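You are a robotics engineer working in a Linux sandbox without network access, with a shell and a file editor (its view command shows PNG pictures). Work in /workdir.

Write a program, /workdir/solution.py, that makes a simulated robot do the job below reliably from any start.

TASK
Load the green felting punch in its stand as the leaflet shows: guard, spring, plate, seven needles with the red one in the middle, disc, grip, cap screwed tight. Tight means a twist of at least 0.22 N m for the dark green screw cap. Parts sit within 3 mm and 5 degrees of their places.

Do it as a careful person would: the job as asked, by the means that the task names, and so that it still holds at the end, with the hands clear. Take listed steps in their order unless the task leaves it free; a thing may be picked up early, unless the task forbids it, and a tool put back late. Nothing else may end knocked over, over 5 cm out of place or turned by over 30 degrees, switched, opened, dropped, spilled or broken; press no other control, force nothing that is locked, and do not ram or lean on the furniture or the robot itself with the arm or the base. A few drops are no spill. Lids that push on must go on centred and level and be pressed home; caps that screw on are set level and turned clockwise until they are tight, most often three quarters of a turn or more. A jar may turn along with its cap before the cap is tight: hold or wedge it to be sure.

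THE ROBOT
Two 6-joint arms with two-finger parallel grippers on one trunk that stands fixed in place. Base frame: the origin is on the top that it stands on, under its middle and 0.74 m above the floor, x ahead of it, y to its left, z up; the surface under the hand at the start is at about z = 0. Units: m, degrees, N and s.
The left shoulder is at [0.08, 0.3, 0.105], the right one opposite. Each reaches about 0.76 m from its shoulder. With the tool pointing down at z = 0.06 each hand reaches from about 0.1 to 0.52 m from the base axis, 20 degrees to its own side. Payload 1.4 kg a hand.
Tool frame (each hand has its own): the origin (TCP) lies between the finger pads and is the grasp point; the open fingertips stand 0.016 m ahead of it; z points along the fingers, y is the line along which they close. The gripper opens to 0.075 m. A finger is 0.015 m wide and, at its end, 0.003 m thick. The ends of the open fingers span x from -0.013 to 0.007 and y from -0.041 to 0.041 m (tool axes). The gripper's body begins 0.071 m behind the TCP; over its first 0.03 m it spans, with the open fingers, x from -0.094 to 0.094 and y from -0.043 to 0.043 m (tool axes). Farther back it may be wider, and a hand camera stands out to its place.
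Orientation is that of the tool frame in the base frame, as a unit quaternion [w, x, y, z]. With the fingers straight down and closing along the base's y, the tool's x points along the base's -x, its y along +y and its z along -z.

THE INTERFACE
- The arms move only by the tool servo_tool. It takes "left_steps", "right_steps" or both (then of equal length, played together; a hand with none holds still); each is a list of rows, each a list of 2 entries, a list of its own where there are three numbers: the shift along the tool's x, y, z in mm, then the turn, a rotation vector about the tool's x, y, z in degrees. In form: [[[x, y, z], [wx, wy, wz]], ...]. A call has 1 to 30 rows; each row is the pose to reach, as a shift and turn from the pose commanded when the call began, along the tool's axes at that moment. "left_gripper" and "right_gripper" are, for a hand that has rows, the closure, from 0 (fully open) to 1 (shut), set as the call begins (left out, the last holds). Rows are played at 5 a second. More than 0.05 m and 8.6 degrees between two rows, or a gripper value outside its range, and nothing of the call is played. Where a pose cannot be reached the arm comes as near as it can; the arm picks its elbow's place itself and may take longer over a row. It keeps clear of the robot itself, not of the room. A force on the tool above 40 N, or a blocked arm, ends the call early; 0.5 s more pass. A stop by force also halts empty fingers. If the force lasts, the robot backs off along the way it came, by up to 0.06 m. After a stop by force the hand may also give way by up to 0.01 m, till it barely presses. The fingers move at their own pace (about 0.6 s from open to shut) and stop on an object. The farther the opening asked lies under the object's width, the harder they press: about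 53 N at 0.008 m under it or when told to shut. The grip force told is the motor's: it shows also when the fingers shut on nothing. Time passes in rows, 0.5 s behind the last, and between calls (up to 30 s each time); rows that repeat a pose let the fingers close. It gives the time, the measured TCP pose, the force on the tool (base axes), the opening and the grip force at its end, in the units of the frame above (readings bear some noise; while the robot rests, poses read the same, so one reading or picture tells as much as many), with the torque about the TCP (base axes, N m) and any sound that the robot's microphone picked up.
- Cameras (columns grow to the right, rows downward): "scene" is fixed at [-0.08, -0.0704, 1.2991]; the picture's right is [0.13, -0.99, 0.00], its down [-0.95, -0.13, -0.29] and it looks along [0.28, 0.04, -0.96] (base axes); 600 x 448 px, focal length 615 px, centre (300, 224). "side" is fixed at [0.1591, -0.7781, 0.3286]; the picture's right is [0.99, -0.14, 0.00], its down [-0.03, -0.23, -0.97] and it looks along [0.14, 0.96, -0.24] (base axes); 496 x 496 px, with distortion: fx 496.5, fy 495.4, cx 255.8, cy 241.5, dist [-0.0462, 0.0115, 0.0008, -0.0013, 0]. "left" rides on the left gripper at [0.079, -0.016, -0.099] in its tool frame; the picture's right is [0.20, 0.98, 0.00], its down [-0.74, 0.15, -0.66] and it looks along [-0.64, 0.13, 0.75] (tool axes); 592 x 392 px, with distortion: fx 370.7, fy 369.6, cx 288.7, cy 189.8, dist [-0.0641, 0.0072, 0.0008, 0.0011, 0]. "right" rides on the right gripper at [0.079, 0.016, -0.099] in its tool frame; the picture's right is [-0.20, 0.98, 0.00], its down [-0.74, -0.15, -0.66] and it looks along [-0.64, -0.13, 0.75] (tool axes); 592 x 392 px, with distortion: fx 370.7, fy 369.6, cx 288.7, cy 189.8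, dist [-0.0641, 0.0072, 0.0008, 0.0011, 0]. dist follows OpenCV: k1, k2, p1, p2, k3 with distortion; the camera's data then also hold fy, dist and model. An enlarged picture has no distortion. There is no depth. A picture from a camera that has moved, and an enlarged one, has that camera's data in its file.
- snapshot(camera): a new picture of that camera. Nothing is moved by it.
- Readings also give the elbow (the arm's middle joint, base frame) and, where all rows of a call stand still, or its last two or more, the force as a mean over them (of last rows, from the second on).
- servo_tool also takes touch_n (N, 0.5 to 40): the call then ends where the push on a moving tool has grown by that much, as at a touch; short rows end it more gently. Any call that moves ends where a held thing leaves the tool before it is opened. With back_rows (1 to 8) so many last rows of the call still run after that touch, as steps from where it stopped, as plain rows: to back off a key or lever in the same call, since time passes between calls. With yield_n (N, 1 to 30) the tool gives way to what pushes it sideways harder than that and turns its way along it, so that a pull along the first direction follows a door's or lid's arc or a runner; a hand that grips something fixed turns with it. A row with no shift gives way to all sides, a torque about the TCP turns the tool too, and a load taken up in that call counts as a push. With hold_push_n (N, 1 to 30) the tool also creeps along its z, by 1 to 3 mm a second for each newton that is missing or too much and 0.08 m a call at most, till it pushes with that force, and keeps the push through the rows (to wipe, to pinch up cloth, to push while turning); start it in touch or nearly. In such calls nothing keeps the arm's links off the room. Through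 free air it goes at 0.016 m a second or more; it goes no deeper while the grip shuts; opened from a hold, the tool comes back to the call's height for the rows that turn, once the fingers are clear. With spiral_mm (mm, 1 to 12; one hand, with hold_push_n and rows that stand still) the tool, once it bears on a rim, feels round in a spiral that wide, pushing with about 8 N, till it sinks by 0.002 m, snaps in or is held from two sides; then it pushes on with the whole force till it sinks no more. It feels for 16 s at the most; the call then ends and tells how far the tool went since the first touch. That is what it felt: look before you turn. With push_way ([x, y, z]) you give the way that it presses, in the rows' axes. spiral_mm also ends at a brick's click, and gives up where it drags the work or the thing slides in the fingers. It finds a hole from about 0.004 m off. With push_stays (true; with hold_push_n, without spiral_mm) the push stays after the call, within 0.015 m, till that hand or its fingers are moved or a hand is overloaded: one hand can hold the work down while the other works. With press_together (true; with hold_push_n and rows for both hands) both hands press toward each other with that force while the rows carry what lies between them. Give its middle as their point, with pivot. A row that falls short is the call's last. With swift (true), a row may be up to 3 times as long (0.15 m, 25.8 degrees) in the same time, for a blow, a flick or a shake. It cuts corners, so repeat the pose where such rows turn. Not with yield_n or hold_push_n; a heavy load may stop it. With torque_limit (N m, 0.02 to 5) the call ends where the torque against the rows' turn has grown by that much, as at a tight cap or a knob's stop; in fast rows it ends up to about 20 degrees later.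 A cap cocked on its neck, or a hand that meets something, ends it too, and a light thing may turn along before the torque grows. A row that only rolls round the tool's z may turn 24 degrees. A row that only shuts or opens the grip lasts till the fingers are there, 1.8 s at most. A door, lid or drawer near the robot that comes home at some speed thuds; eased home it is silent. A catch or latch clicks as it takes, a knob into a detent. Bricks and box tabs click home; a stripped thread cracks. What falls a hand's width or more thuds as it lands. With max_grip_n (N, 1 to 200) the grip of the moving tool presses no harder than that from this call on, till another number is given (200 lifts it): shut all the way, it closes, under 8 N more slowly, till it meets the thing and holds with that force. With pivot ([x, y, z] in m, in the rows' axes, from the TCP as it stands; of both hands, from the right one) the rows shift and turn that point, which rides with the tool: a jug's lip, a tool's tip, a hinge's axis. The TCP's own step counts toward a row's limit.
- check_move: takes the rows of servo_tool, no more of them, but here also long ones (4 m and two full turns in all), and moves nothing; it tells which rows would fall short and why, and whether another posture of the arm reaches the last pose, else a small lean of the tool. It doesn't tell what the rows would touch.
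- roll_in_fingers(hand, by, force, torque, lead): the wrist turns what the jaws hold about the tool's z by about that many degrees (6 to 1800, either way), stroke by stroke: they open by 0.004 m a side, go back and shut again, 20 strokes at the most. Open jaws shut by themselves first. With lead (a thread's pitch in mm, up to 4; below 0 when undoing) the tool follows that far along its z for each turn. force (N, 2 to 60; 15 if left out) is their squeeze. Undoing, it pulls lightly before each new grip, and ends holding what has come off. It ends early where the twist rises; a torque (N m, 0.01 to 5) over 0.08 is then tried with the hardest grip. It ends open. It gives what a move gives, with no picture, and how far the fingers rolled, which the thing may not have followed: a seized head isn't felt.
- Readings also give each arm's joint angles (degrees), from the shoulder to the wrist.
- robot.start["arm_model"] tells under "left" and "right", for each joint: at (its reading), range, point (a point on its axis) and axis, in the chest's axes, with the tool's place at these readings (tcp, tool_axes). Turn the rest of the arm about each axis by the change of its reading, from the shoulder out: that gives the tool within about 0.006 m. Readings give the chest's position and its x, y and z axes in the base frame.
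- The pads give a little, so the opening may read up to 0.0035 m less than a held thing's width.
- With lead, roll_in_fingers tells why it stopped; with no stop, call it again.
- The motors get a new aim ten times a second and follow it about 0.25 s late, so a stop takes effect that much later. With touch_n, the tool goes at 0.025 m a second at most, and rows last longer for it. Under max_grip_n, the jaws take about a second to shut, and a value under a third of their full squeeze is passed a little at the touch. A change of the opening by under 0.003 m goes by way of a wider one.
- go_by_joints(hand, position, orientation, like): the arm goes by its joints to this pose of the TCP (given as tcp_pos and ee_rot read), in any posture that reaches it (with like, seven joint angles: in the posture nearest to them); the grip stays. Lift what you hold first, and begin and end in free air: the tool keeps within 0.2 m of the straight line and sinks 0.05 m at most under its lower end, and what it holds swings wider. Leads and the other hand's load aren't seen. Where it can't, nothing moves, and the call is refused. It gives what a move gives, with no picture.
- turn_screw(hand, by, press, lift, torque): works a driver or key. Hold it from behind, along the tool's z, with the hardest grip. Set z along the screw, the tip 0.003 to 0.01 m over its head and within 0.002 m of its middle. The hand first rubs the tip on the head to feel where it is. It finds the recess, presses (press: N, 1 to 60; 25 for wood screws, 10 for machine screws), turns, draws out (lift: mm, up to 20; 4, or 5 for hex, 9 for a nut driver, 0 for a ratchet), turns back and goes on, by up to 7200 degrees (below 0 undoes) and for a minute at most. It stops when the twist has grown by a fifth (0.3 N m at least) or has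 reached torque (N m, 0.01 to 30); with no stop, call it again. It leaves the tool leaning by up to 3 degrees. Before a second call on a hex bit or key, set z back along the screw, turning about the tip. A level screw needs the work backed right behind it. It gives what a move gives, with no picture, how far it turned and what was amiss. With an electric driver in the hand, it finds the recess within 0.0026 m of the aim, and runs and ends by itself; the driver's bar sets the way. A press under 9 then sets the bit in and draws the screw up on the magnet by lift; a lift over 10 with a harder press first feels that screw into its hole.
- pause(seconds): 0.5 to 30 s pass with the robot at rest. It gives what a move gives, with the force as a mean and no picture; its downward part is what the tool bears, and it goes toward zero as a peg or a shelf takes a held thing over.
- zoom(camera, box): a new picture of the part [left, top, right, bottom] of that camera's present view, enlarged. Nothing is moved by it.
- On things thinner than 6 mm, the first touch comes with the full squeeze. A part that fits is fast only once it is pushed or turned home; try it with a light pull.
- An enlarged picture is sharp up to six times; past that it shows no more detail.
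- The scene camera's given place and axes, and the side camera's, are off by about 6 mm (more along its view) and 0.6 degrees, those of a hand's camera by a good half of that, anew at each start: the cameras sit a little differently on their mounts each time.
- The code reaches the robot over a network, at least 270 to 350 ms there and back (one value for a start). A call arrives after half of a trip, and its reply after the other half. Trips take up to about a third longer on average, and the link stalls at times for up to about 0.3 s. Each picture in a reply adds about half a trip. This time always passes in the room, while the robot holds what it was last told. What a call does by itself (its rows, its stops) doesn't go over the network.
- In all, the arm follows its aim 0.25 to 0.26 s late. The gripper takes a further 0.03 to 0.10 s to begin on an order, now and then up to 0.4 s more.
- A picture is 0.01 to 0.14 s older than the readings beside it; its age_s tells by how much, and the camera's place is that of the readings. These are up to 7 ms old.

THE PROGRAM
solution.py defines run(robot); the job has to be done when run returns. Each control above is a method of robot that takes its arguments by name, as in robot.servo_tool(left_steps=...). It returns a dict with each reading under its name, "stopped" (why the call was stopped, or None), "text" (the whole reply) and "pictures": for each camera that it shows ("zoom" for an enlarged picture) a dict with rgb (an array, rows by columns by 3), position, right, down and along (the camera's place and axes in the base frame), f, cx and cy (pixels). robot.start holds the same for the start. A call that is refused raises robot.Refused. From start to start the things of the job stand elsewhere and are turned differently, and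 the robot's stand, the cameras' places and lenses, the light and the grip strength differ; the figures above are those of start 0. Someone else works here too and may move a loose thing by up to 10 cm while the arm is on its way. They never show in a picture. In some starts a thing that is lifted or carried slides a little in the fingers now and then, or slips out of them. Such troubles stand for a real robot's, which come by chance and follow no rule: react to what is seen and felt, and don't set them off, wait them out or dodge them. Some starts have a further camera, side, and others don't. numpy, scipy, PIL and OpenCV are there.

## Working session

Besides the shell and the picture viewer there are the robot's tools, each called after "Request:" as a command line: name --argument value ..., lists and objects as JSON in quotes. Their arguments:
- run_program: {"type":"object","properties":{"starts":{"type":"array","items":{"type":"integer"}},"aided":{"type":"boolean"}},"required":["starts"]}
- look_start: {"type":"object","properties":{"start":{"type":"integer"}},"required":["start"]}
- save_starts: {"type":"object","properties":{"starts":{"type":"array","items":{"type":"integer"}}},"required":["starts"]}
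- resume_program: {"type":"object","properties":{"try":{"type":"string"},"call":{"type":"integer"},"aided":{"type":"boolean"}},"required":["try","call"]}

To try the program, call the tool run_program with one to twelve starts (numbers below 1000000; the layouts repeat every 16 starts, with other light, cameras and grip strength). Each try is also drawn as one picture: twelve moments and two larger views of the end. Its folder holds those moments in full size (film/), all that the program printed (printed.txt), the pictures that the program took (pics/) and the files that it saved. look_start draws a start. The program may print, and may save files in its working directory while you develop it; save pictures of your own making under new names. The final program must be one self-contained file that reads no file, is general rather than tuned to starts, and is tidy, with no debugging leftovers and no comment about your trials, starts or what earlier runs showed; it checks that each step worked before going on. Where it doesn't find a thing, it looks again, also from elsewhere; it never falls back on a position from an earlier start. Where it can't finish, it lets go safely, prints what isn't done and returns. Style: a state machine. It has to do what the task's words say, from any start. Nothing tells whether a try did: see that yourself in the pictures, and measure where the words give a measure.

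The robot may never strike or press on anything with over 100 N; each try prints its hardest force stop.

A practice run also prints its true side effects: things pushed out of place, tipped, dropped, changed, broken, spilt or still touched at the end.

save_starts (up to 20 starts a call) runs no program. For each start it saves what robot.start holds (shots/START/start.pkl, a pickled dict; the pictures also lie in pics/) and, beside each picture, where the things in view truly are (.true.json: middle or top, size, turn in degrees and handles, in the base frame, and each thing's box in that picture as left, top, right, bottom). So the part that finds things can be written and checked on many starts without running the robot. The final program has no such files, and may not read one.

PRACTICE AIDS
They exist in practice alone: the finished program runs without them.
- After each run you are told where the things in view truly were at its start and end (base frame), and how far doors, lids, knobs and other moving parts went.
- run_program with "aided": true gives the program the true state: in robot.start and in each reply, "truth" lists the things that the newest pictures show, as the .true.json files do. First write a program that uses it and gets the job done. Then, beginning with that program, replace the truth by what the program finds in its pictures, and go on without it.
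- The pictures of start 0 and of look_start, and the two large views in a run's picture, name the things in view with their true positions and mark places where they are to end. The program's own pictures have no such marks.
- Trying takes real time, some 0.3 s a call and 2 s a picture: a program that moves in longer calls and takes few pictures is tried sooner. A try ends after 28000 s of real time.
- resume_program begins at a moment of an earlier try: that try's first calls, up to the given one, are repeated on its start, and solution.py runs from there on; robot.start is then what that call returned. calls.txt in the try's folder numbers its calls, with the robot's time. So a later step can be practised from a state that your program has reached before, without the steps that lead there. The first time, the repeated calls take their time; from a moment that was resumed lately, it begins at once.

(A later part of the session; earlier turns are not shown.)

```bash
cd /workdir && sed -n 420,877p src/job.py
```

```text
    def standing_rack(self, arm, point, radius):
        """The same for a rack that stands: one view tells its distance poorly, so all of an arm's views set its level."""
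        view, T = self.rack_view(arm, point, radius)
        self.rack_levels[arm.side].append(T[2, 3])
        seen, level = apply(T, point), np.clip(np.median(self.rack_levels[arm.side]), -4.5, 4.5)
        T = shifted(T, view.on_level(view.project(seen), point[2] + level) - seen)
        self.places["rack"] = upright(T[:3, 3] * [1, 1, 0], bearing(T[:2, 0]))
        return view, T

    def read_rack(self):
        """See which slots of the rack hold a needle, and which of these is red."""
        rig, rack = self.rig, self.places["rack"]
        across = bearing(rack[:2, 0]) + self.swerve
        arm = min(rig.arms, key=lambda arm: np.linalg.norm(rack[:2, 3] - arm.kin.base))
        other = rig.other(arm)
        rig.travel(other, other.rest, self.blocks())
        rig.grip(arm, 14)
        q = rig.vantage(arm, apply(rack, SLOTS + UP * NEEDLE.high),
                        lambda b, e, d: abs(wrap(b - across, 180)) / 20 + abs(e - 40) / 10 + abs(d - 215) / 40,
                        self.blocks(), rig.bulk(other), extent=12)
        rig.travel(arm, q, self.blocks())
        view, T = self.standing_rack(arm, UP * 65, 90)
        self.needles, self.rack_read = {}, True
        for k, slot in enumerate(SLOTS):
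            needle, (support,) = find_needle([view], T @ upright(slot), 40, 75, span=3, swing=5)
            red, green, _ = np.median(needle_colours(view, needle, np.arange(PAINT + 2, 75)), 0)
            note(" slot", k, support, red, green, _, apply(inv(T) @ needle, [0, 0, 70]) - slot)  #dev
            if support > 0.3:
                self.needles[k] = green < 0.55 * red
        return "draw"

    def draw(self):
        """Take a needle in the rack, draw it a little way out, and see that the rack stays down."""
        part, rack = self.part, self.places["rack"]
        slots = [k for k, red in self.needles.items() if red == (part.hole == 0)]
        if not slots:
            raise Trouble(f"the rack does not hold the {part.name}")
        self.slot = slot = SLOTS[slots[0]]
        hole = np.r_[slot[:2], RACK.high]
        way = self.approach(part, apply(rack, slot + UP * NEEDLE.high), NEEDLE_LIFT, self.blocks("rack"), bearing(rack[:2, 0]))
        arm = self.arm
        view, rack = self.standing_rack(arm, hole, 55)
        T, (support,) = find_needle([view], rack @ upright(slot), 40, 75, span=3, swing=5)
        note("needle", slots[0], apply(inv(rack) @ T, [0, 0, 70]) - slot, tilt_of(T), support); show("see needle", [view], [(NEEDLE, T)], [(RACK, rack)])  #dev
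        if support < 0.3:
            raise Trouble(f"the {part.name} is not in its slot")
        del self.needles[slots[0]]
        self.take(part, upright(apply(T, [0, 0, 45]) - UP * 45), way, TRIAL_LIFT)
        with contextlib.suppress(Trouble):
            view, after = self.rack_view(arm, hole, 55)
            was, now = apply(rack, hole), apply(after, hole)
            note("after lift", now - was, np.linalg.norm(np.cross(now - was, unit(was - view.eye))), arm.opening, arm.force)  #dev
            if np.linalg.norm(np.cross(now - was, unit(was - view.eye))) < 3:
                return "draw_out"
        self.rig.line(arm, drawn_up(arm.tool(), (T - arm.tool() @ self.held)[2, 3]), pace=3, free=False)
        return "hold_rack"

    def draw_out(self):
        """Lift a needle that slides freely in its slot clear of the rack."""
        self.rig.line(self.arm, raised(self.arm.tool(), NEEDLE_LIFT - TRIAL_LIFT), pace=6)
        return "carry"

    def plan_press(self):
        """Where on the rack, and in which ways, the other hand can hold it down beside the held needle; best first."""
        rig, arm, rack, options = self.rig, self.arm, self.places["rack"], []
        other = rig.other(arm)
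        bulk = np.vstack([rig.bulk(arm, arm.solve(raised(arm.tool(), lift))) for lift in np.linspace(0, NEEDLE_LIFT, 3)]) + [0, 0, 0, 25]
        blocks = [*self.blocks("rack"), *(Block(rack @ upright(SLOTS[k]), (0, 0), 2, NEEDLE.high) for k in self.needles)]
        for along, swerve, lean in itertools.product(np.linspace(-102, 102, 15), range(-60, 61, 10), range(20, 61, 10)):
            point, ends = np.array([0, along, RACK.high]), RACK_FOOT.half[1] * np.array([-1, 1])
            lever = max((self.slot[1] - ends) / (along - ends))
            way = bearing(apply(rack, point)[:2] - other.kin.base) + swerve, lean
            postures = [other.solve(grasp_pose(apply(rack, point), -height, *way)) for height in (12, 60)]
            if lever < 4 and (room := min(rig.room(other, q, blocks, 0, bulk) for q in postures)) > 4:
                options.append((lever - min(room, 12) / 6 + abs(lean - 20) / 40, point, way))
        note("press plan", len(options), min(options, key=lambda option: option[0], default=None))  #dev
        return [option[1:] for option in sorted(options, key=lambda option: option[0])]

    def hold_rack(self):
        """Draw a needle that sticks in its slot while the other hand's fingertips hold the rack down."""
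        rig, arm, other = self.rig, self.arm, self.rig.other(self.arm)
        try:
            self.standing_rack(arm, np.r_[self.slot[:2], RACK.high], 70)
            rig.grip(other, 0)
            for point, way in self.plan_press()[:12:3]:
                hover = other.solve(grasp_pose(apply(self.places["rack"], point), -60, *way))
                if rig.try_travel(other, hover, self.blocks(), alone=True):
                    break
            else:
                raise Trouble("no hand can hold the rack down")
            press = grasp_pose(apply(self.standing_rack(other, point, 70)[1], point), 0, *way)
            rig.trim(other, raised(press, 55), FINGERTIP[0], within=1.5)
            rig.line(other, raised(press, -PRESS_DEPTH), pace=4, free=False)
            note("pressed", (other.tool() - press)[:3, 3], other.force)  #dev
        except Trouble:
            self.let_go(CRUISE + RACK.high)
            raise
        clear = raised(arm.tool(), NEEDLE_LIFT)
        stopped = rig.line(arm, clear, pace=3, free=False)
        note("pulled", (arm.tool() - clear)[:3, 3], arm.force, (other.tool() - press)[:3, 3], other.force)  #dev
        stuck = stopped or (clear - arm.tool())[2, 3] > 12
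        if stuck:
            rig.line(arm, raised(clear, -NEEDLE_LIFT), pace=4, free=False)
            self.let_go(CRUISE + RACK.high)
        rig.line(other, raised(press, 60), pace=6, free=False)
        if stuck:
            raise Trouble(f"the {self.part.name} sticks in the rack")
        return "carry"

    def aside(self, part):
        """How far a part's place lies off the barrel's axis."""
        return apply(self.fitted["plate"], HOLES[part.hole]) * [1, 1, 0] if part.hole else np.zeros(3)

    def goal(self, height):
        """The pose of the present part at a height over its place."""
        return self.places["barrel"] @ upright(self.aside(self.part) + UP * height, self.turn)

    def watch(self, target, postures):
        """The posture in which the other hand's camera sees a target from the side, clear of the working arm."""
        rig, arm = self.rig, self.arm
        other, bulk = rig.other(arm), np.vstack([rig.bulk(arm, q) for q in postures])
        own = bearing(target - (arm.tool(postures[0]) @ arm.mount)[:3, 3])
        if other.opening < 70:
            rig.grip(other, 75)
        sight = target - (other.tool() @ other.mount)[:3, 3]
        if (not self.swerve and abs(wrap(bearing(sight) - own, 180)) > 55 and np.linalg.norm(sight) < 240
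                and rig.sees(other, other.q, target, 28, bulk) and rig.room(other, other.q, (), other=bulk) > 5):
            return other.q + other.slack
        across = own + 90 + self.swerve
        return rig.vantage(other, [target], lambda b, e, d: abs(wrap(b - across, 180)) / 20 + abs(e - 30) / 12 + d / 80,
                           self.blocks(), bulk, extent=38)

    def carry(self):
        """Bring the part over its place, and the other hand's camera beside it."""
        rig, arm, part = self.rig, self.arm, self.part
        load, arm.load = arm.load, arm.load[:0]
        room, self.turn = self.plan_place(arm, part, self.held)
        arm.load = load
        note("place room", room)  #dev
        if not self.holding():
            raise Trouble(f"the {part.name} has slipped out of the hand")
        if room < -8 and part.shape is not NEEDLE:
            self.troubles[len(self.fitted)] += 1
            return "set_down"
        if room < -8:
            raise Trouble(f"the {part.name} cannot be held over the barrel")
        postures = [arm.solve(self.goal(height) @ inv(self.held)) for height in (part.mouth + 17, part.stages[-1][0])]
        other, watch = rig.other(arm), self.watch(self.goal(part.mouth + part.shape.high / 5)[:3, 3], postures)
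        if rig.room(other, watch, ()) < 12:
            if rig.room(arm, postures[0], ()) < 5:
                rig.travel(other, other.rest, self.blocks())
            rig.travel(arm, postures[0], self.blocks())
        rig.travel(other, watch, self.blocks())
        rig.travel(arm, postures[0], self.blocks())
        rig.travel(other, watch, self.blocks())
        return "insert"

    def register(self, arm, view, others):
        """Set an arm's errors right by the sight of the punch, if enough of that is in the picture."""
        barrel, stack = self.places["barrel"], self.stack()
        if len(visible_outline(view, stack, barrel, others)[0]) < 60:
            return
        T, support = find(view, stack, barrel, others, shift=1.5, tilt=0.1, spin=0.1, span=8, depths=(0,))
        support = loose_support(view, stack, T, others, support)
        if support > 0.4 and self.part and self.part.shape in (NEEDLE, DISC):
            T = fit([view], PLATE, T @ self.fitted["plate"], [*others, (BARREL, T)], shift=1.5, tilt=0.1, spin=5.0,
                    reaches=(0.7, 0.35, 0.15))[0]
            if arm is self.arm:
                self.fitted["plate"] = upright(UP * PARTS["plate"].seat, bearing((inv(barrel) @ T)[:2, 0]))
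            T = T @ inv(self.fitted["plate"])
        shift = apply(barrel, UP * 95) - apply(T, UP * 95)
        note("  register", arm.side, shift, support)  #dev
        if support < min(0.24 + 0.025 * np.linalg.norm(shift), 0.5):
            show("lost", [view], [(stack, T)], others)  #dev
            raise Trouble(f"the {arm.side} camera does not find the barrel")
        arm.errors[6:9] += shift
        view.T = shifted(view.T, shift)

    def barrel_views(self, low, high, others=()):
        """Both hands' views of the punch between two heights, the working hand's first."""
        others, views = [*others, *((Jaws(arm.opening), arm.tool()) for arm in self.rig.arms)], []
        radius = max((high - low) / 2 + 8, 46 if "disc" in self.fitted else 38)
        for arm in (self.arm, self.rig.other(self.arm)):
            views.append(self.rig.look(arm, apply(self.places["barrel"], UP * (low + high) / 2), radius))
            self.register(arm, views[-1], others)
        return views

    def measure(self):
        """See where the held part is. Returns its pose."""
        arm, part, shape = self.arm, self.part, self.part.shape
        if not self.holding():
            raise Trouble(f"the {part.name} has slipped out of the hand")
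        guess = arm.tool() @ self.held
        top = apply(guess, [0, 0, shape.high - (part.bite if shape is NEEDLE else 0)])[2]
        views = self.barrel_views(70, top, [(shape, guess)])
        guess = arm.tool() @ self.held
        others = [(self.stack(), self.places["barrel"]), (Jaws(arm.opening if part.inside else part.width), arm.tool())]
        if shape is NEEDLE:
            T, support = find_needle(views, guess, max(2, 106 - guess[2, 3]), shape.high - part.bite - 1)
        else:
            found, pinch = [], apply(guess, UP * (shape.high - part.bite / 2))
            for swing in np.radians([0, -6, 6, -12, 12, -18, 18]):
                trial = moved(guess, np.r_[0, 0, 0, arm.tool()[:3, 1] * swing], pinch)
                found.append(find_in_pair(views, shape, trial, others, tilt=3, spin=0.01 + part.period, span=8, keep=2))
                if np.mean(found[-1][1]) > 0.62:
                    break
            T, support = max(found, key=lambda item: sum(item[1]))
            support = [loose_support(view, shape, T, others, share) for view, share in zip(views, support)]
        note("measure", part.name, "foot", (T - self.goal(0))[:3, 3], "tilt", np.degrees(T[:2, 2]), "change", (T - guess)[:3, 3], np.array(support), arm.opening, true_place(part, self)); show("measure " + part.name, views, [(shape, T), others[0]], others)  #dev
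        if min(support) < 0.25:
            raise Trouble(f"the {part.name} is not seen in the hand")
        self.held = inv(arm.tool()) @ T
        if shape is not PLATE:
            self.turn += bearing((inv(guess) @ T)[:2, 0])
        return T

    def centre(self, height, within):
        """Centre the held part over its place, its foot at about a height. Returns the true height."""
        arm, part = self.arm, self.part
        outside = height == part.mouth
        point = UP * min(part.mouth - height, part.shape.high) * (part.shape in (GUARD, SPRING, NEEDLE))
        turned = np.array([1.3, 1.3, 1.2 if part.shape is PLATE else 12.0])
        for attempt in range(6):
            if attempt or outside:
                self.rig.trim(arm, self.goal(height) @ inv(self.held), apply(self.held, point), 0.8 * within, turned)
            T = self.measure()
            if T[2, 3] > height + 5 and not outside:
                raise Trouble(f"the {part.name} does not go in")
            slack = 1 + 0.25 * max(attempt - 1, 0)
            askew = apart(T, self.goal(0))[1] if part.shape is PLATE else tilt_of(T)
            if np.linalg.norm((apply(T, point) - self.goal(0)[:3, 3])[:2]) < within * slack and askew < 2 * slack:
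                return T[2, 3]
            height = height if outside else T[2, 3]
        raise Trouble(f"the {part.name} does not come to the middle")

    def insert(self):
        """Lower the part into its place stage by stage, centring it at each, and let it go."""
        rig, arm, part = self.rig, self.arm, self.part
        self.offered = True
        self.measure()
        rig.line(arm, self.goal(part.mouth + 0.5) @ inv(self.held), pace=3)
        now = part.mouth
        for height, within in part.stages:
            if height < part.mouth:
                rig.line(arm, raised(arm.tool(), height - now), pace=max(2.0, (now - height) / 8), free=False)
                note("lowered", (arm.tool() @ self.held - self.goal(0))[:3, 3], arm.force)  #dev
            now = self.centre(height, within) if within else (arm.tool() @ self.held)[2, 3]
            if now > height + 5:
                raise Trouble(f"the {part.name} does not go in")
        self.released = True
        self.let_go(max(self.stack().high, now + part.shape.high, part.seat + part.shape.high) + 12)
        return "check"

    def find_released(self, views):
        """The pose of a round part that was let go, home or caught on its way there; None if it does not show."""
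        part, screens, found = self.part, self.screens(self.part.name), []
        spins = {SPRING: np.arange(0, 360, 15), CAP: np.arange(0, 22.5, 2.8), PLATE: np.arange(-20, 21, 4)}.get(part.shape, [0])
        snags = np.arange(part.mouth - 4, max(part.seat + 3, 84 - part.shape.high), -2)
        for height in (*snags, part.seat):
            tilts = [np.zeros(3)] if height == part.seat else [np.zeros(3), *circle(0.09, 0, 6)[0]]
            trials = [moved(self.goal(height) @ upright([0, 0, 0], spin), np.r_[0, 0, 0, tilt],
                            self.goal(height + part.shape.high)[:3, 3]) for tilt in tilts for spin in spins]
            T, support = fit(views, part.shape, best_match(views, part.shape, trials, screens), screens,
                             shift=1, tilt=2, spin=0.01 + part.period)
            found.append((sum(support) / max(np.count_nonzero(support), 1) + 0.2 * (height == part.seat), T))
        note("  hypotheses", np.array([s for s, _ in found]))  #dev
        support, T = max(found, key=lambda item: item[0])
        return T if support > 0.53 else None

    def find_released_needle(self, views):
        """The pose of a needle that was let go, by the paint on its head; None if it does not show."""
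        seat, rim = self.goal(self.part.seat), apply(self.places["barrel"], circle(18.6, 105)[0])

        def paint(points):
            return np.array([warmth(view.sample(view.project(apply(seat, points))))
                             - np.median(warmth(view.sample(view.project(rim)))) for view in views])

        lifts = np.arange(1, 52)
        painted = paint(np.outer(NEEDLE.high + lifts, UP)).min(0) > 0.2
        note("  paint", paint(HEAD).max(1), lifts[painted])  #dev
        if paint(HEAD).max(1).mean() > 0.13:
            return raised(seat, painted.argmin()) if painted[:5].all() else seat
        return raised(seat, lifts[painted].max()) if painted.sum() > 12 else None

    def peer(self, swerve):
        """Bring the working hand's camera over the punch, and the other hand's beside it."""
        rig, arm, target = self.rig, self.arm, apply(self.places["barrel"], UP * 95)
        other, toward = rig.other(arm), bearing(target[:2] - arm.kin.base) + swerve
        q = rig.vantage(arm, [target], lambda b, e, d: abs(b - toward) / 20 + abs(e - 65) / 6 + d / 80,
                        self.blocks(), rig.bulk(other))
        rig.travel(arm, q, self.blocks())
        rig.travel(other, self.watch(target, [q]), self.blocks())

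    def review(self):
        """Look at the punch from new places."""
        self.peer(self.swerve)
        return "check"

    def check(self):
        """See that the part sits in its place. The guard does when it has dropped out of sight."""
        part, barrel = self.part, self.places["barrel"]
        seat = self.goal(part.seat)
        for swerve in (0, -25, 25):
            if swerve:
                self.peer(swerve)
            views = self.barrel_views(65, max(part.seat + part.shape.high, 110), [(part.shape, seat)])
            T = self.find_released_needle(views) if part.shape is NEEDLE else self.find_released(views)
            T = seat if T is None and part.shape is GUARD and self.released else T
            show("placed " + part.name, views, [(part.shape, seat if T is None else T)], [(BARREL, barrel)])  #dev
            if T is not None:
                break
        self.offered = self.released = False
        if T is None:
            raise Trouble(f"the {part.name} is not in the punch")
        note("placed", part.name, (T - self.goal(0))[:3, 3], tilt_of(T), apart(T, seat)[1], true_place(part, self))  #dev
        if T[2, 3] > part.seat + 2.2 or (apart(T, seat)[1] if part.shape is PLATE else tilt_of(T)) > 4:
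            self.caught, self.offered = T, True
            return "retake"
        self.fitted[part.name] = upright((inv(barrel) @ seat)[:3, 3], bearing((inv(barrel) @ T)[:2, 0]))
        return "choose"

    def retake(self):
        """Lift a part that has not gone home off the punch again."""
        part, axes = self.part, self.arm.tool()[:3, :3]
        self.troubles[len(self.fitted)] += 1
        if self.hopeless:
            return "clear"
        self.rig.grip(self.arm, part.loose(12))
        way = bearing(axes[:2, 1]) - 90, 180 - tilt_of(axes)
        self.take(part, self.caught, way, part.mouth + 17 - self.caught[2, 3])
        return "carry"

    def plan_strokes(self, top):
        """The arm, lean and headings of the best clockwise stroke round the cap."""
        rig, options, blocks = self.rig, [], self.blocks("barrel")
        for arm, lean in itertools.product(rig.arms, range(0, 31, 5)):
            other, stroke = rig.other(arm), []
            bulk, radial = rig.bulk(other, other.rest), bearing(top[:2] - arm.kin.base)
            for heading in radial + np.arange(90, -91, -10):
                postures = [arm.solve(grasp_pose(top, bite, heading, lean)) for bite in (CAP_BITE + 5, -18)]
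                free = min(rig.room(arm, q, blocks, 65, bulk) for q in postures) > 15
                stroke = [*stroke[-10:], heading] if free else []
                if stroke:
                    options.append((len(stroke) - lean / 10 - abs(np.mean(stroke) - radial) / 100, arm, lean, stroke))
        return max(options, key=lambda option: option[0])[1:]

    def round_cap(self, heading, bite=CAP_BITE):
        """The tool pose round the cap for a heading."""
        top = apply(self.places["barrel"] @ self.fitted["cap"], UP * CAP.high)
        return grasp_pose(top, bite, heading, self.stroke[0])

    def see_cap(self):
        """Measure how far down the cap has got. Returns its pose."""
        barrel = self.places["barrel"]
        views = self.barrel_views(60, 135)
        others = [(GRIP, barrel @ upright(UP * PARTS["grip"].seat)), (Jaws(self.arm.opening), self.arm.tool())]
        T, support = find_in_pair(views, CAP, barrel @ self.fitted["cap"], others, tilt=3, spin=22.5, span=4, keep=2,
                                  spins=np.arange(0, 22.5, 2.8))
        note("cap", (T - barrel)[:3, 3], tilt_of(T), wrap(bearing(T[:2, 0]), 22.5), np.array(support), true_place(PARTS["cap"], self), [(t["yaw"], t["tilt"]) for t in DEV["last"].get("truth", []) if t["name"] in (NAMES["cap"], NAMES["barrel"])]); show("cap", views, [(CAP, T)], others)  #dev
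        if min(support) < 0.25:
            raise Trouble("the cap is not seen on the barrel")
        self.fitted["cap"] = upright(UP * T[2, 3], bearing((inv(barrel) @ T)[:2, 0]))
        return T

    def tighten(self):
        """Bring an open hand round the cap, and the other hand's camera beside it."""
        rig = self.rig
        top = apply(self.places["barrel"] @ self.fitted["cap"], UP * CAP.high)
        self.arm, *self.stroke = self.plan_strokes(top)
        arm, other, headings = self.arm, rig.other(self.arm), self.stroke[1]
        note("strokes", arm.side, self.stroke[0], headings[0], headings[-1])  #dev
        postures = [arm.solve(self.round_cap(heading, bite)) for bite in (-15, CAP_BITE) for heading in headings]
        bulk = np.vstack([rig.bulk(arm, q) for q in postures])
        watch = rig.vantage(other, [top - UP * 35], lambda b, e, d: abs(e - 22) / 10 + d / 80, self.blocks(), bulk)
        rig.travel(other, watch, self.blocks())
        rig.grip(arm, 65)
        rig.travel(arm, postures[0], self.blocks())
        rig.travel(other, watch, self.blocks())
        self.see_cap()
        rig.line(arm, self.round_cap(headings[0]), pace=5)
        return "screw"

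    def screw(self):
        """Turn the cap clockwise by one stroke, near the end of its thread bit by bit until the twist is enough."""
        rig, arm, (_, (first, *_, last)) = self.rig, self.arm, self.stroke
        rig.take_hold(arm)
        rig.trim(arm, self.round_cap(first), np.zeros(3), within=0.8)
        rig.grip(arm, 0, force=SQUEEZE + 5)
        if not PARTS["cap"].fills(arm.opening):
            raise Trouble("the jaws have not got hold of the cap")
        heading, twist = first, 0.0
        while heading > last and twist < TIGHT:
            free_turn = min(FREE_TURN - self.turned, (self.fitted["cap"][2, 3] - CAP_HOME) * 360 / PITCH + heading - first)
            turn = min(max(free_turn, 5), heading - last)
            headings = np.linspace(heading, heading - turn, int(turn / 4) + 2)[1:]
            heading, self.turned = heading - turn, self.turned + turn
            if stopped := rig.follow(arm, [arm.solve(self.round_cap(h, CAP_BITE + 1 + (first - h) * PITCH / 360))
                                           for h in headings], free=False):
                raise Trouble(f"the {arm.side} arm was stopped: {stopped}")
            twist = arm.moment[2]
            note(" turned", self.turned, heading - bearing(arm.tool()[:2, 1]) + 90, "F", arm.force, "M", arm.moment, arm.opening)  #dev
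        self.fitted["cap"] = self.fitted["cap"] @ upright(UP * (heading - first) * PITCH / 360, heading - first)
        rig.grip(arm, 65)
        if twist >= TIGHT or self.turned > FREE_TURN + 720:
            self.tight = twist >= TIGHT
            return "prove"
        rig.follow(arm, [arm.solve(self.round_cap(h)) for h in np.linspace(heading, first, 16)])
        self.see_cap()
        return "screw"

    def prove(self):
        """See that the cap has become tight at the end of its thread, and not by catching on the way."""
        self.rig.line(self.arm, raised(self.arm.tool(), CAP_BITE + 15))
        if self.see_cap()[2, 3] > CAP_HOME + 2.5:
            self.tight = False
            raise Trouble("the cap has not come down")
        return "clear"

    def holding(self):
        return self.arm is not None and len(self.arm.load) > 0 and self.part.fills(self.arm.opening)

    def recover(self):
        """Lift the hand clear after a trouble; go on with what it still holds, or else look afresh."""
        rig, arm = self.rig, self.arm
        if arm is not None:
            if not self.holding():
                arm.load = arm.load[:0]
                rig.grip(arm, (self.part or PARTS["cap"]).loose(12))
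            with contextlib.suppress(Trouble):
                for _ in range(12):
                    if min(block.clearance(arm.hand(arm.tool())) for block in self.blocks()) < 8:
                        rig.line(arm, raised(arm.tool(), 15), pace=4)
        if self.holding():
            stuck = self.troubles[len(self.fitted)] % 2 == 0 and self.part.shape is not NEEDLE
            return "set_down" if stuck or self.hopeless else "carry"
        if self.hopeless or self.tight:
            return "clear"
        return "review" if self.offered else "survey"

    def clear(self):
        self.park()


def run(robot):
    job = Job(robot)
    job = resumed(job, robot)  #dev
    while job.state:
        if checkpoint(job): break  #dev
        try:
            job.state = getattr(job, job.state)()
        except (Trouble, robot.Refused) as trouble:
            note("TROUBLE", job.state, trouble)  #dev
            job.troubles[len(job.fitted)] += 1
            job.state = "recover" if job.troubles[len(job.fitted)] < RETRIES + 4 else None
    left = [name for name in PARTS if name not in job.fitted] + ["tightening the cap"] * (not job.tight)
    if left:
        print("Not done:", ", ".join(left))
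```

```bash
cd /workdir && cat src/arm.py
```

```text
class Arm:
    """One arm: its readings, the command that its motors hold, and what is known of its errors."""

    PLAY = np.array([0.13, 0.02, 0.02, 0.02, 0.10, 0.12])
    LAG = np.array([[0.33, 0.95, 1.05, 0.8, 0.6, 0.56], [0.33, 0.72, 0.65, 0.7, 0.6, 0.56]])
    KICK = np.array([[0.45, 1.3, 1.1, 1.1, 0.7, 0.7], [0.45, 1.0, 0.8, 1.0, 0.7, 0.7]])
    ERROR_SPREAD = np.array([2.5, 2.5, 2.5, 2.5, 2.5, 4.0, 18.0, 18.0, 6.0, 0.3])

    def __init__(self, side, start):
        self.side = side
        self.kin = Kinematics(start["arm_model"][side], np.round(start["chest position"], 3))
        self.q = np.array(start[f"{side}_joint angles"])[Kinematics.JOINTS]
        self.slack = np.zeros(6)
        self.read(start)
        self.command = self.q.copy()
        self.lag, self.kick = self.LAG.copy(), self.KICK.copy()
        self.errors = np.zeros(len(self.ERROR_SPREAD))
        self.sightings = []
        self.told_mount = inv(self.kin.forward(self.q)) @ camera_pose(start["pictures"][side])
        self.mount = self.told_mount
        self.load = np.zeros((0, 4))
        outward = np.sign(self.kin.base[1])
        self.palm = np.vstack([CAMERA * [1, -outward, 1, 1], PALM])
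        self.rest = self.kin.inverse(pose(hand_axes(outward * 35, 30), [270, outward * 445, 250]))

    def read(self, reply):
        """Take in what the motors tell; the links follow them with some play."""
        w, x, y, z = reply[f"{self.side}_ee_rot"]
        axes = Rotation.from_quat([x, y, z, w]).as_matrix()
        q = self.kin.inverse(pose(axes, np.array(reply[f"{self.side}_tcp_pos"]) * 1000))
        self.q, self.slack = q, np.clip(self.slack - (q - self.q), -self.PLAY, self.PLAY)
        self.opening = reply[f"{self.side}_gripper_width"] * 1000
        self.force = np.array(reply[f"{self.side}_wrist_force"])
        self.moment = np.array(reply[f"{self.side}_moment"])

    def offsets(self, q, errors=None):
        """True minus told joint angles: fixed offsets, and a shoulder that sags as it leans out."""
        errors = self.errors if errors is None else errors
        return errors[:6] + np.array([0, errors[9] * q[1] / 30, 0, 0, 0, 0])

    def tool(self, q=None, errors=None):
        """The true tool pose for told joint angles."""
        q = self.q + self.slack if q is None else q
        errors = self.errors if errors is None else errors
        return shifted(self.kin.forward(q + self.offsets(q, errors)), errors[6:9])

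    def solve(self, T):
        """The told joint angles for a true tool pose."""
        q = self.kin.inverse(shifted(T, -self.errors[6:9]))
        return q - self.offsets(q - self.offsets(q))

    def jacobian(self, point):
        """Motion of a point (mm) and turn of the tool (degrees) per degree of each joint."""
        J = self.kin.jacobian(self.q + self.offsets(self.q), point - self.errors[6:9])
        return np.vstack([np.radians(J[:3]), J[3:]])

    def strain(self, q):
        """How much each joint's friction grows with the load on it."""
        return np.array([1, max(1 + 0.018 * q[1], 0.35), 1, 1, 1, 1])

    def lead(self, path):
        """Commands that run ahead of a path as far as friction holds each joint back, and the joints' last ways."""
        way, mark, commands = np.zeros(6), self.q + self.slack, []
        for q in path:
            turned = np.abs(q - mark) > 0.03
            way, mark = np.where(turned, np.sign(q - mark), way), np.where(turned, q, mark)
            lead = np.where(way > 0, self.lag[1], self.lag[0]) * self.strain(q) + self.PLAY
            commands.append(q + np.where(way == 0, -self.slack, way * lead))
        return commands, way

    def rows(self, commands):
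        """Joint commands as steps of the tool; their turns run on evenly past half a turn."""
        rows, turn = [], np.zeros(3)
        for q in commands:
            T = inv(self.kin.forward(self.command)) @ self.kin.forward(q)
            short = np.degrees(rotvec(T[:3, :3]))
            long = short * (1 - 360 / max(np.linalg.norm(short), 1e-30))
            turn = min(short, long, key=lambda way: np.linalg.norm(way - turn))
            rows.append([T[:3, 3].tolist(), turn.tolist()])
        return rows

    def learn(self, seen, known, height, doubt=0.0, spin=1e3):
        """Refine the arm's errors: the hand's camera has seen a thing whose pose is known within doubt mm."""
        tool = self.tool()
        seen, known = seen @ upright(UP * height), known @ upright(UP * height)
        ray = unit(seen[:3, 3] - (tool @ self.mount)[:3, 3])
        spread = 0.2 * np.eye(3) + 0.8 * np.outer(ray, ray) + doubt**2 * np.diag([1, 1, 0])
        weights = np.linalg.inv(np.linalg.cholesky(spread)), 1 / np.radians([0.8, 0.8, spin])
        self.sightings.append((self.q + self.slack, inv(tool) @ seen, known, *weights))
        self.errors = least_squares(self.misfit, self.errors, x_scale=self.ERROR_SPREAD, max_nfev=8).x

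    def misfit(self, errors):
        terms = [errors / self.ERROR_SPREAD]
        for q, in_hand, known, shift_weight, turn_weight in self.sightings:
            T = self.tool(q, errors) @ in_hand
            miss = np.r_[shift_weight @ (T - known)[:3, 3], turn_weight * rotvec(T[:3, :3] @ known[:3, :3].T)]
            terms.append(miss / (1 + miss**2 / 9) ** 0.25)
        return np.concatenate(terms)

    def hand(self, T, opening=None):
        """Balls (x, y, z, radius) that fill the hand and its load."""
        fingers = FINGER + [0, (self.opening if opening is None else opening) / 2, 0, 0]
        balls = np.vstack([self.palm, fingers, fingers * [1, -1, 1, 1], self.load])
        return np.c_[apply(T, balls[:, :3]), balls[:, 3]]

    def limbs(self, q, errors):
        """Balls that fill the arm from its foot to its wrist."""
        links = self.kin.links(q + self.offsets(q, errors))
        return np.array([[*apply(links[k], self.kin.points[k] + at) + errors[6:9], radius] for k, at, radius in LIMBS])


FINGER = np.array([(3, 1.5, 14, 2.5), (-4, 1.5, 14, 2.5), (2, 2.5, 4, 4), (-7, 2.5, 4, 4), (-17, 2.5, -2, 4),
                   (1, 4, -10, 5), (-12, 4, -12, 5), (-26, 4, -14, 5), (-2, 8, -30, 8), (-20, 8, -30, 8),
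                   (-38, 7, -32, 8), (-5, 10, -55, 11), (-30, 10, -55, 11), (-55, 9, -55, 11)])
CAMERA = np.array([(75, 17, -104, 20), (77, 19, -124, 20)])
PALM = np.array([(45, 0, -113, 17), (10, 0, -117, 13), (-44, 0, -120, 32), (-44, 0, -165, 32),
                 *((x, y, -82, 18) for x in (-10, -44, -78) for y in (-28, 0, 28)), (-82, 0, -105, 18)])
LIMBS = [(0, (0, 0, -40), 39), (0, (10, 0, 15), 44), *((1, (0, 0, z), 40) for z in (0, 50, 100, 150, 200)),
         (2, (0, 0, 0), 55), *((2, (x, 0, 60), 38) for x in (20, 70, 120, 170)), (3, (0, 0, 0), 48),
         (4, (0, 0, 60), 42)]
UPPER_LIMBS = 8


class Block:
    """An obstacle: an upright prism whose plan is a rectangle (half sides) grown by a radius."""

    def __init__(self, T, half, radius, height):
        self.back, self.half, self.radius, self.height = inv(T), np.array(half), radius, height

    def clearance(self, balls):
        p = apply(self.back, balls[:, :3])
        outside = np.abs(p[:, :2]) - self.half
        beside = np.linalg.norm(np.maximum(outside, 0), axis=1) + np.minimum(outside.max(1), 0) - self.radius
        above = p[:, 2] - self.height
        distance = np.hypot(np.maximum(beside, 0), np.maximum(above, 0)) + np.minimum(np.maximum(beside, above), 0)
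        return (distance - balls[:, 3]).min()


def gap(balls, others):
    return (cdist(balls[:, :3], others[:, :3]) - balls[:, 3:] - others[:, 3]).min()


class Trouble(Exception):
    """A step did not go as planned."""


class Rig:
    """Moves the arms against their joints' friction, round obstacles, and takes pictures."""

    SUBSETS = [list(c) for n in range(1, 7) for c in itertools.combinations(range(6), n)]
    SCATTER = 0.08
    KICK_GAIN = 0.35

    def __init__(self, robot):
        self.robot = robot
        self.lenses = robot.start["pictures"]
        self.arms = [Arm(side, robot.start) for side in ("left", "right")]

    def other(self, arm):
        return self.arms[arm is self.arms[0]]

    def play(self, arm, commands, **options):
        """Play joint commands, one a row. Returns why the call was stopped, if it was."""
        rows = []
        for before, q in zip([arm.command, *commands], commands):
            distance, angle = apart(arm.kin.forward(before), arm.kin.forward(q))
            rows += list(np.linspace(before, q, int(max(distance / 45, angle / 8)) + 2)[1:])
        for first in range(0, len(rows), 30):
            part = rows[first:first + 30]
            reply = self.robot.servo_tool(**{f"{arm.side}_steps": arm.rows(part)}, **options)
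            arm.command = part[-1]
            for each in self.arms:
                each.read(reply)
            if reply["stopped"] or "out of reach" in reply["text"]:
                note("STOP", [l for l in reply["text"].split("\n") if not l.startswith(("left_", "right_", "chest", "time", "left j", "right j"))])  #dev
                arm.command = arm.q
                self.take_hold(arm)
                return reply["stopped"] or "out of reach"
        return None

    def take_hold(self, arm):
        """Set the command to the reading: rows count from it, and it is lost after a stop and drifts with use."""
        q, told = arm.q, arm.kin.forward(arm.q)
        x, y, z, w = Rotation.from_matrix(told[:3, :3]).as_quat()
        with contextlib.suppress(self.robot.Refused):
            arm.read(self.robot.go_by_joints(hand=arm.side, position=(told[:3, 3] / 1000).tolist(),
                                             orientation=[w, x, y, z]))
            arm.command = q

    def follow(self, arm, path, wait=1, free=True, **options):
        """Lead the joints along a path, and learn from a free move how far they trail."""
        before, (commands, way) = arm.q, arm.lead(path)
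        stopped = self.play(arm, commands + commands[-1:] * wait, **options)
        record("follow", side=arm.side, before=before, path=path, way=way, command=arm.command, q=arm.q, slack=arm.slack, free=free, stopped=stopped, wait=wait)  #dev
        if stopped and free:
            raise Trouble(f"the {arm.side} arm was stopped: {stopped}")
        cell = (way > 0).astype(int), np.arange(6)
        behind = np.clip(way * (arm.command - arm.q) / arm.strain(arm.q), 0.4 * arm.LAG[cell], 1.7 * arm.LAG[cell])
        arm.lag[cell] += 0.25 * (behind - arm.lag[cell]) * (way * (arm.q - before) > 0.6) * free
        return stopped

    def line(self, arm, goal, pace=12.0, **options):
        """Move the tool straight to a pose, by pace mm a row at most."""
        start = arm.tool()
        distance, angle = apart(start, goal)
        count = int(max(distance / pace, angle / 5)) + 1
        step = np.r_[(goal - start)[:3, 3], rotvec(goal[:3, :3] @ start[:3, :3].T)]
        shares = np.r_[0.3, np.arange(1, count), count - 0.3, count] / count if count > 1 else [1.0]
        path = [arm.solve(moved(start, step * share, start[:3, 3])) for share in shares]
        if min(arm.kin.margin(q) for q in path) < 1:
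            raise Trouble(f"a pose is beyond the {arm.side} arm's reach")
        return self.follow(arm, path, **options)

    def nudge(self, arm, step):
        """Turn joints by small angles; a steady push would stick and then jump, so the least get a short kick."""
        before, way = arm.q, np.sign(step)
        cell = (way > 0).astype(int), np.arange(6)
        travel = way * (step + arm.slack + way * arm.PLAY)
        kicked = (way != 0) & (travel < 0.7)
        push = before + way * (travel + arm.lag[cell] * arm.strain(before))
        kick = before + way * (travel / self.KICK_GAIN + arm.kick[cell] * arm.strain(before))
        if stopped := self.play(arm, [np.where(kicked, kick, push), np.where(kicked, before, push)]):
            raise Trouble(f"the {arm.side} arm was stopped: {stopped}")
        gone = way * (arm.q - before)
        record("pulse", side=arm.side, amp=kick - before, kicked=kicked, travel=travel, gone=gone, d=arm.q - before)  #dev
        change = np.where(gone < 0.03, 0.25, np.clip(0.3 * (travel - gone) / self.KICK_GAIN, -0.3, 0.3))
        arm.kick[cell] = np.clip(arm.kick[cell] + change * kicked, 0.3 * arm.KICK[cell], 1.8 * arm.KICK[cell])

    def trim(self, arm, goal, point, within=0.4, turned=(1.3, 1.3, 9.0), tries=8):
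        """Close in on a pose with as few joints as will do, as each that moves adds its own scatter."""
        for left in range(tries, 0, -1):
            now = arm.tool()
            turn = np.degrees(rotvec(goal[:3, :3] @ now[:3, :3].T))
            askew = np.linalg.norm(turn / turned) > 1 and left > 3
            weights = np.r_[1, 1, 0.2, (2.0 if askew else 0.45) / np.array(turned)]
            miss = np.r_[apply(goal, point) - apply(now, point), turn] * weights
            if np.linalg.norm(miss[:2]) < within and np.abs(miss[2:]).max() < max(within / 2, 0.45):
                break
            J, options = arm.jacobian(apply(now, point)) * weights[:, None], []
            for joints in self.SUBSETS:
                A = J[:, joints]
                angles = np.linalg.solve(A.T @ A + 0.002 * np.diag((A**2).sum(0)), A.T @ miss)
                scatter = np.hypot(self.SCATTER, 0.15 * np.minimum(np.abs(angles), 1))
                options.append((((A @ angles - miss) ** 2).sum() + ((A * scatter) ** 2).sum(), angles @ np.eye(6)[joints]))
            step = min(options, key=lambda option: option[0])[1]
            note("   trim", miss / weights, step)  #dev
            self.nudge(arm, step)

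    def room(self, arm, q, blocks, opening=None, other=None):
        """Free space round an arm in a posture, less the wider berth that the robot gives itself."""
        moving = np.vstack([arm.hand(arm.tool(q), opening), arm.limbs(q, arm.errors)[3:]])
        own = gap(arm.hand(arm.kin.forward(q), opening), arm.limbs(q, 0 * arm.errors)[:UPPER_LIMBS])
        other = self.bulk(self.other(arm)) if other is None else other
        return min(own - 8, gap(moving, other) - 15, 10 * (arm.kin.margin(q) - 2.5),
                   *(block.clearance(moving) for block in blocks))

    def bulk(self, arm, q=None):
        q = arm.q if q is None else q
        return np.vstack([arm.hand(arm.tool(q)), arm.limbs(q, arm.errors)])

    def legs(self, arm, stations):
        """Rows that ease from posture to posture."""
        path = []
        for a, b in zip(stations, stations[1:]):
            poses = [arm.kin.forward(q) for q in np.linspace(a, b, 5)]
            distance, angle = np.sum([apart(A, B) for A, B in zip(poses, poses[1:])], 0)
            count = int(max(distance / 36, angle / 6.5)) + 1
            path += [a + (b - a) * share for share in np.r_[np.arange(count) + 0.5, count] / count if distance > 0.5]
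        return path

    def allowed(self, arm, path):
        """Whether the robot finds every posture of a path in reach and clear of itself."""
        picked = arm.lead(path)[0][::-(len(path) // 30 + 1)][::-1]
        try:
            return "short" not in self.robot.check_move(**{f"{arm.side}_steps": arm.rows(picked)})["text"]
        except self.robot.Refused:
            return False

    def route(self, arm, goal, blocks):
        """A clear path to a posture: straight in joint space, or with the shoulder drawn back on the way."""
        start, other = arm.q + arm.slack, self.bulk(self.other(arm))
        ends = [(arm.tool(q)[:3, 3], self.room(arm, q, blocks, other=other)) for q in (start, goal)]

        def clear(q):
            point = arm.tool(q)[:3, 3]
            wanted = min(15, *(room - 2 + 0.1 * np.linalg.norm(point - end) for end, room in ends))
            return self.room(arm, q, blocks, other=other) >= wanted

        def detours(q):
            tucked = np.r_[q[0], arm.rest[1:]]
            lifted = [q - [0, lift, 0, 0, 0, 0] for lift in (8, 18, 30)]
            over = arm.solve(raised(arm.tool(q), 70))
            return [[], [over], *([p] for p in lifted), [tucked], [over, tucked], [lifted[1], tucked]]

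        plans = [[start, *out, *back[::-1], goal] for out in detours(start) for back in detours(goal)]
        refusals = 0
        for plan in sorted(plans, key=lambda plan: np.abs(np.diff(plan, axis=0)).max(1).sum() + 3 * len(plan)):
            path = self.legs(arm, plan)
            between = [(a + b) / 2 for a, b in zip(path, path[1:])]
            if refusals < 5 and all(map(clear, path + between)):
                if not path or self.allowed(arm, path):
                    return path
                refusals += 1
        return None

    def try_travel(self, arm, goal, blocks, alone=False):
        """Go to a posture if there is a way; the other arm makes room if it has to, unless it is to stay."""
        path, other = self.route(arm, goal, blocks), self.other(arm)
        if path is None and not alone and (aside := self.route(other, other.rest, blocks)):
            self.follow(other, aside)
            path = self.route(arm, goal, blocks)
        if path:
            self.follow(arm, path, wait=2)
            self.take_hold(arm)
        return path is not None

    def travel(self, arm, goal, blocks):
        if not self.try_travel(arm, goal, blocks):
            raise Trouble(f"the {arm.side} arm has no clear way")

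    def grip(self, arm, opening, force=200.0):
        """Set the jaws to an opening (mm), squeezing no harder than a force."""
        closure = float(np.clip(1 - opening / 75, 0, 1))
        self.play(arm, [arm.q] * 2, **{f"{arm.side}_gripper": closure}, max_grip_n=force)

    def zoom(self, camera, T, point, radius):
        """An enlarged picture that shows a ball round a point, for a camera that stands at T."""
        lens = self.lenses[camera]
        size = np.array(lens["rgb"].shape[1::-1])
        p = apply(inv(T), point)
        half = size / 2 * np.clip(2 * lens["f"] * radius / p[2] / size.min(), 1 / 6, 1)
        middle = np.clip([lens["cx"], lens["cy"]] + lens["f"] * p[:2] / p[2], half, size - half)
        box = [int(round(edge)) for edge in (*(middle - half), *(middle + half))]
        return View(self.robot.zoom(camera=camera, box=box)["pictures"]["zoom"])

    def look(self, arm, point, radius):
        """A hand camera's view of a point, placed where the camera truly is."""
        view = self.zoom(arm.side, arm.tool() @ arm.mount, point, radius)
        view.T = arm.tool() @ arm.mount
        return view

    def vantage(self, arm, targets, cost, blocks, other, berth=18.0, extent=30.0):
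        """The posture of least cost(bearing, elevation, distance) whose camera has a free view of some points."""
        options, target = [], np.mean(targets, 0)
        for toward, elevation, swerve, lean in itertools.product(
                range(-150, 151, 10), range(12, 75, 8), (-30, -15, 0, 15, 30), range(-8, 61, 8)):
            ray = np.r_[np.cos(np.radians([toward, toward - 90])) * np.cos(np.radians(elevation)),
                        -np.sin(np.radians(elevation))]
            axes = hand_axes(toward + swerve, lean)
            x, y, z = ray @ axes @ arm.mount[:3, :3]
            if abs(x) < 0.5 * z and abs(y) < 0.3 * z:
                options += [(cost(toward, elevation, distance) + 0.5 * abs(x), ray, axes, distance)
                            for distance in (150, 180, 215, 250, 290, 340)]
        best = 6.0, None
        for _, ray, axes, distance in sorted(options, key=lambda option: option[0]):
            q = arm.solve(pose(axes, target - ray * distance - axes @ arm.mount[:3, 3]))
            if arm.kin.margin(q) > 5 and all(self.sees(arm, q, point, extent, other) for point in targets):
                room = self.room(arm, q, blocks, other=other)
                if room > berth:
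                    return q
                best = (room + 2, q) if room > best[0] else best
        if best[1] is None:
            raise Trouble(f"the {arm.side} camera has no place to look from")
        note("tight vantage", *best)  #dev
        return best[1]

    def sees(self, arm, q, target, extent, other):
        """Whether a target is well within a hand camera's picture, hidden neither by its fingers nor by the other arm."""
        T = arm.tool(q)
        x, y, z = apply(inv(T @ arm.mount), target)
        sight = np.linspace([*(T @ arm.mount)[:3, 3], 0], [*target, extent], 24)[5:]
        far = other[np.linalg.norm(other[:, :3] - target, axis=1) > 70]
        return abs(x) < 0.6 * z and abs(y) < 0.35 * z and gap(sight, np.vstack([arm.hand(T)[4:], far])) > 0
```

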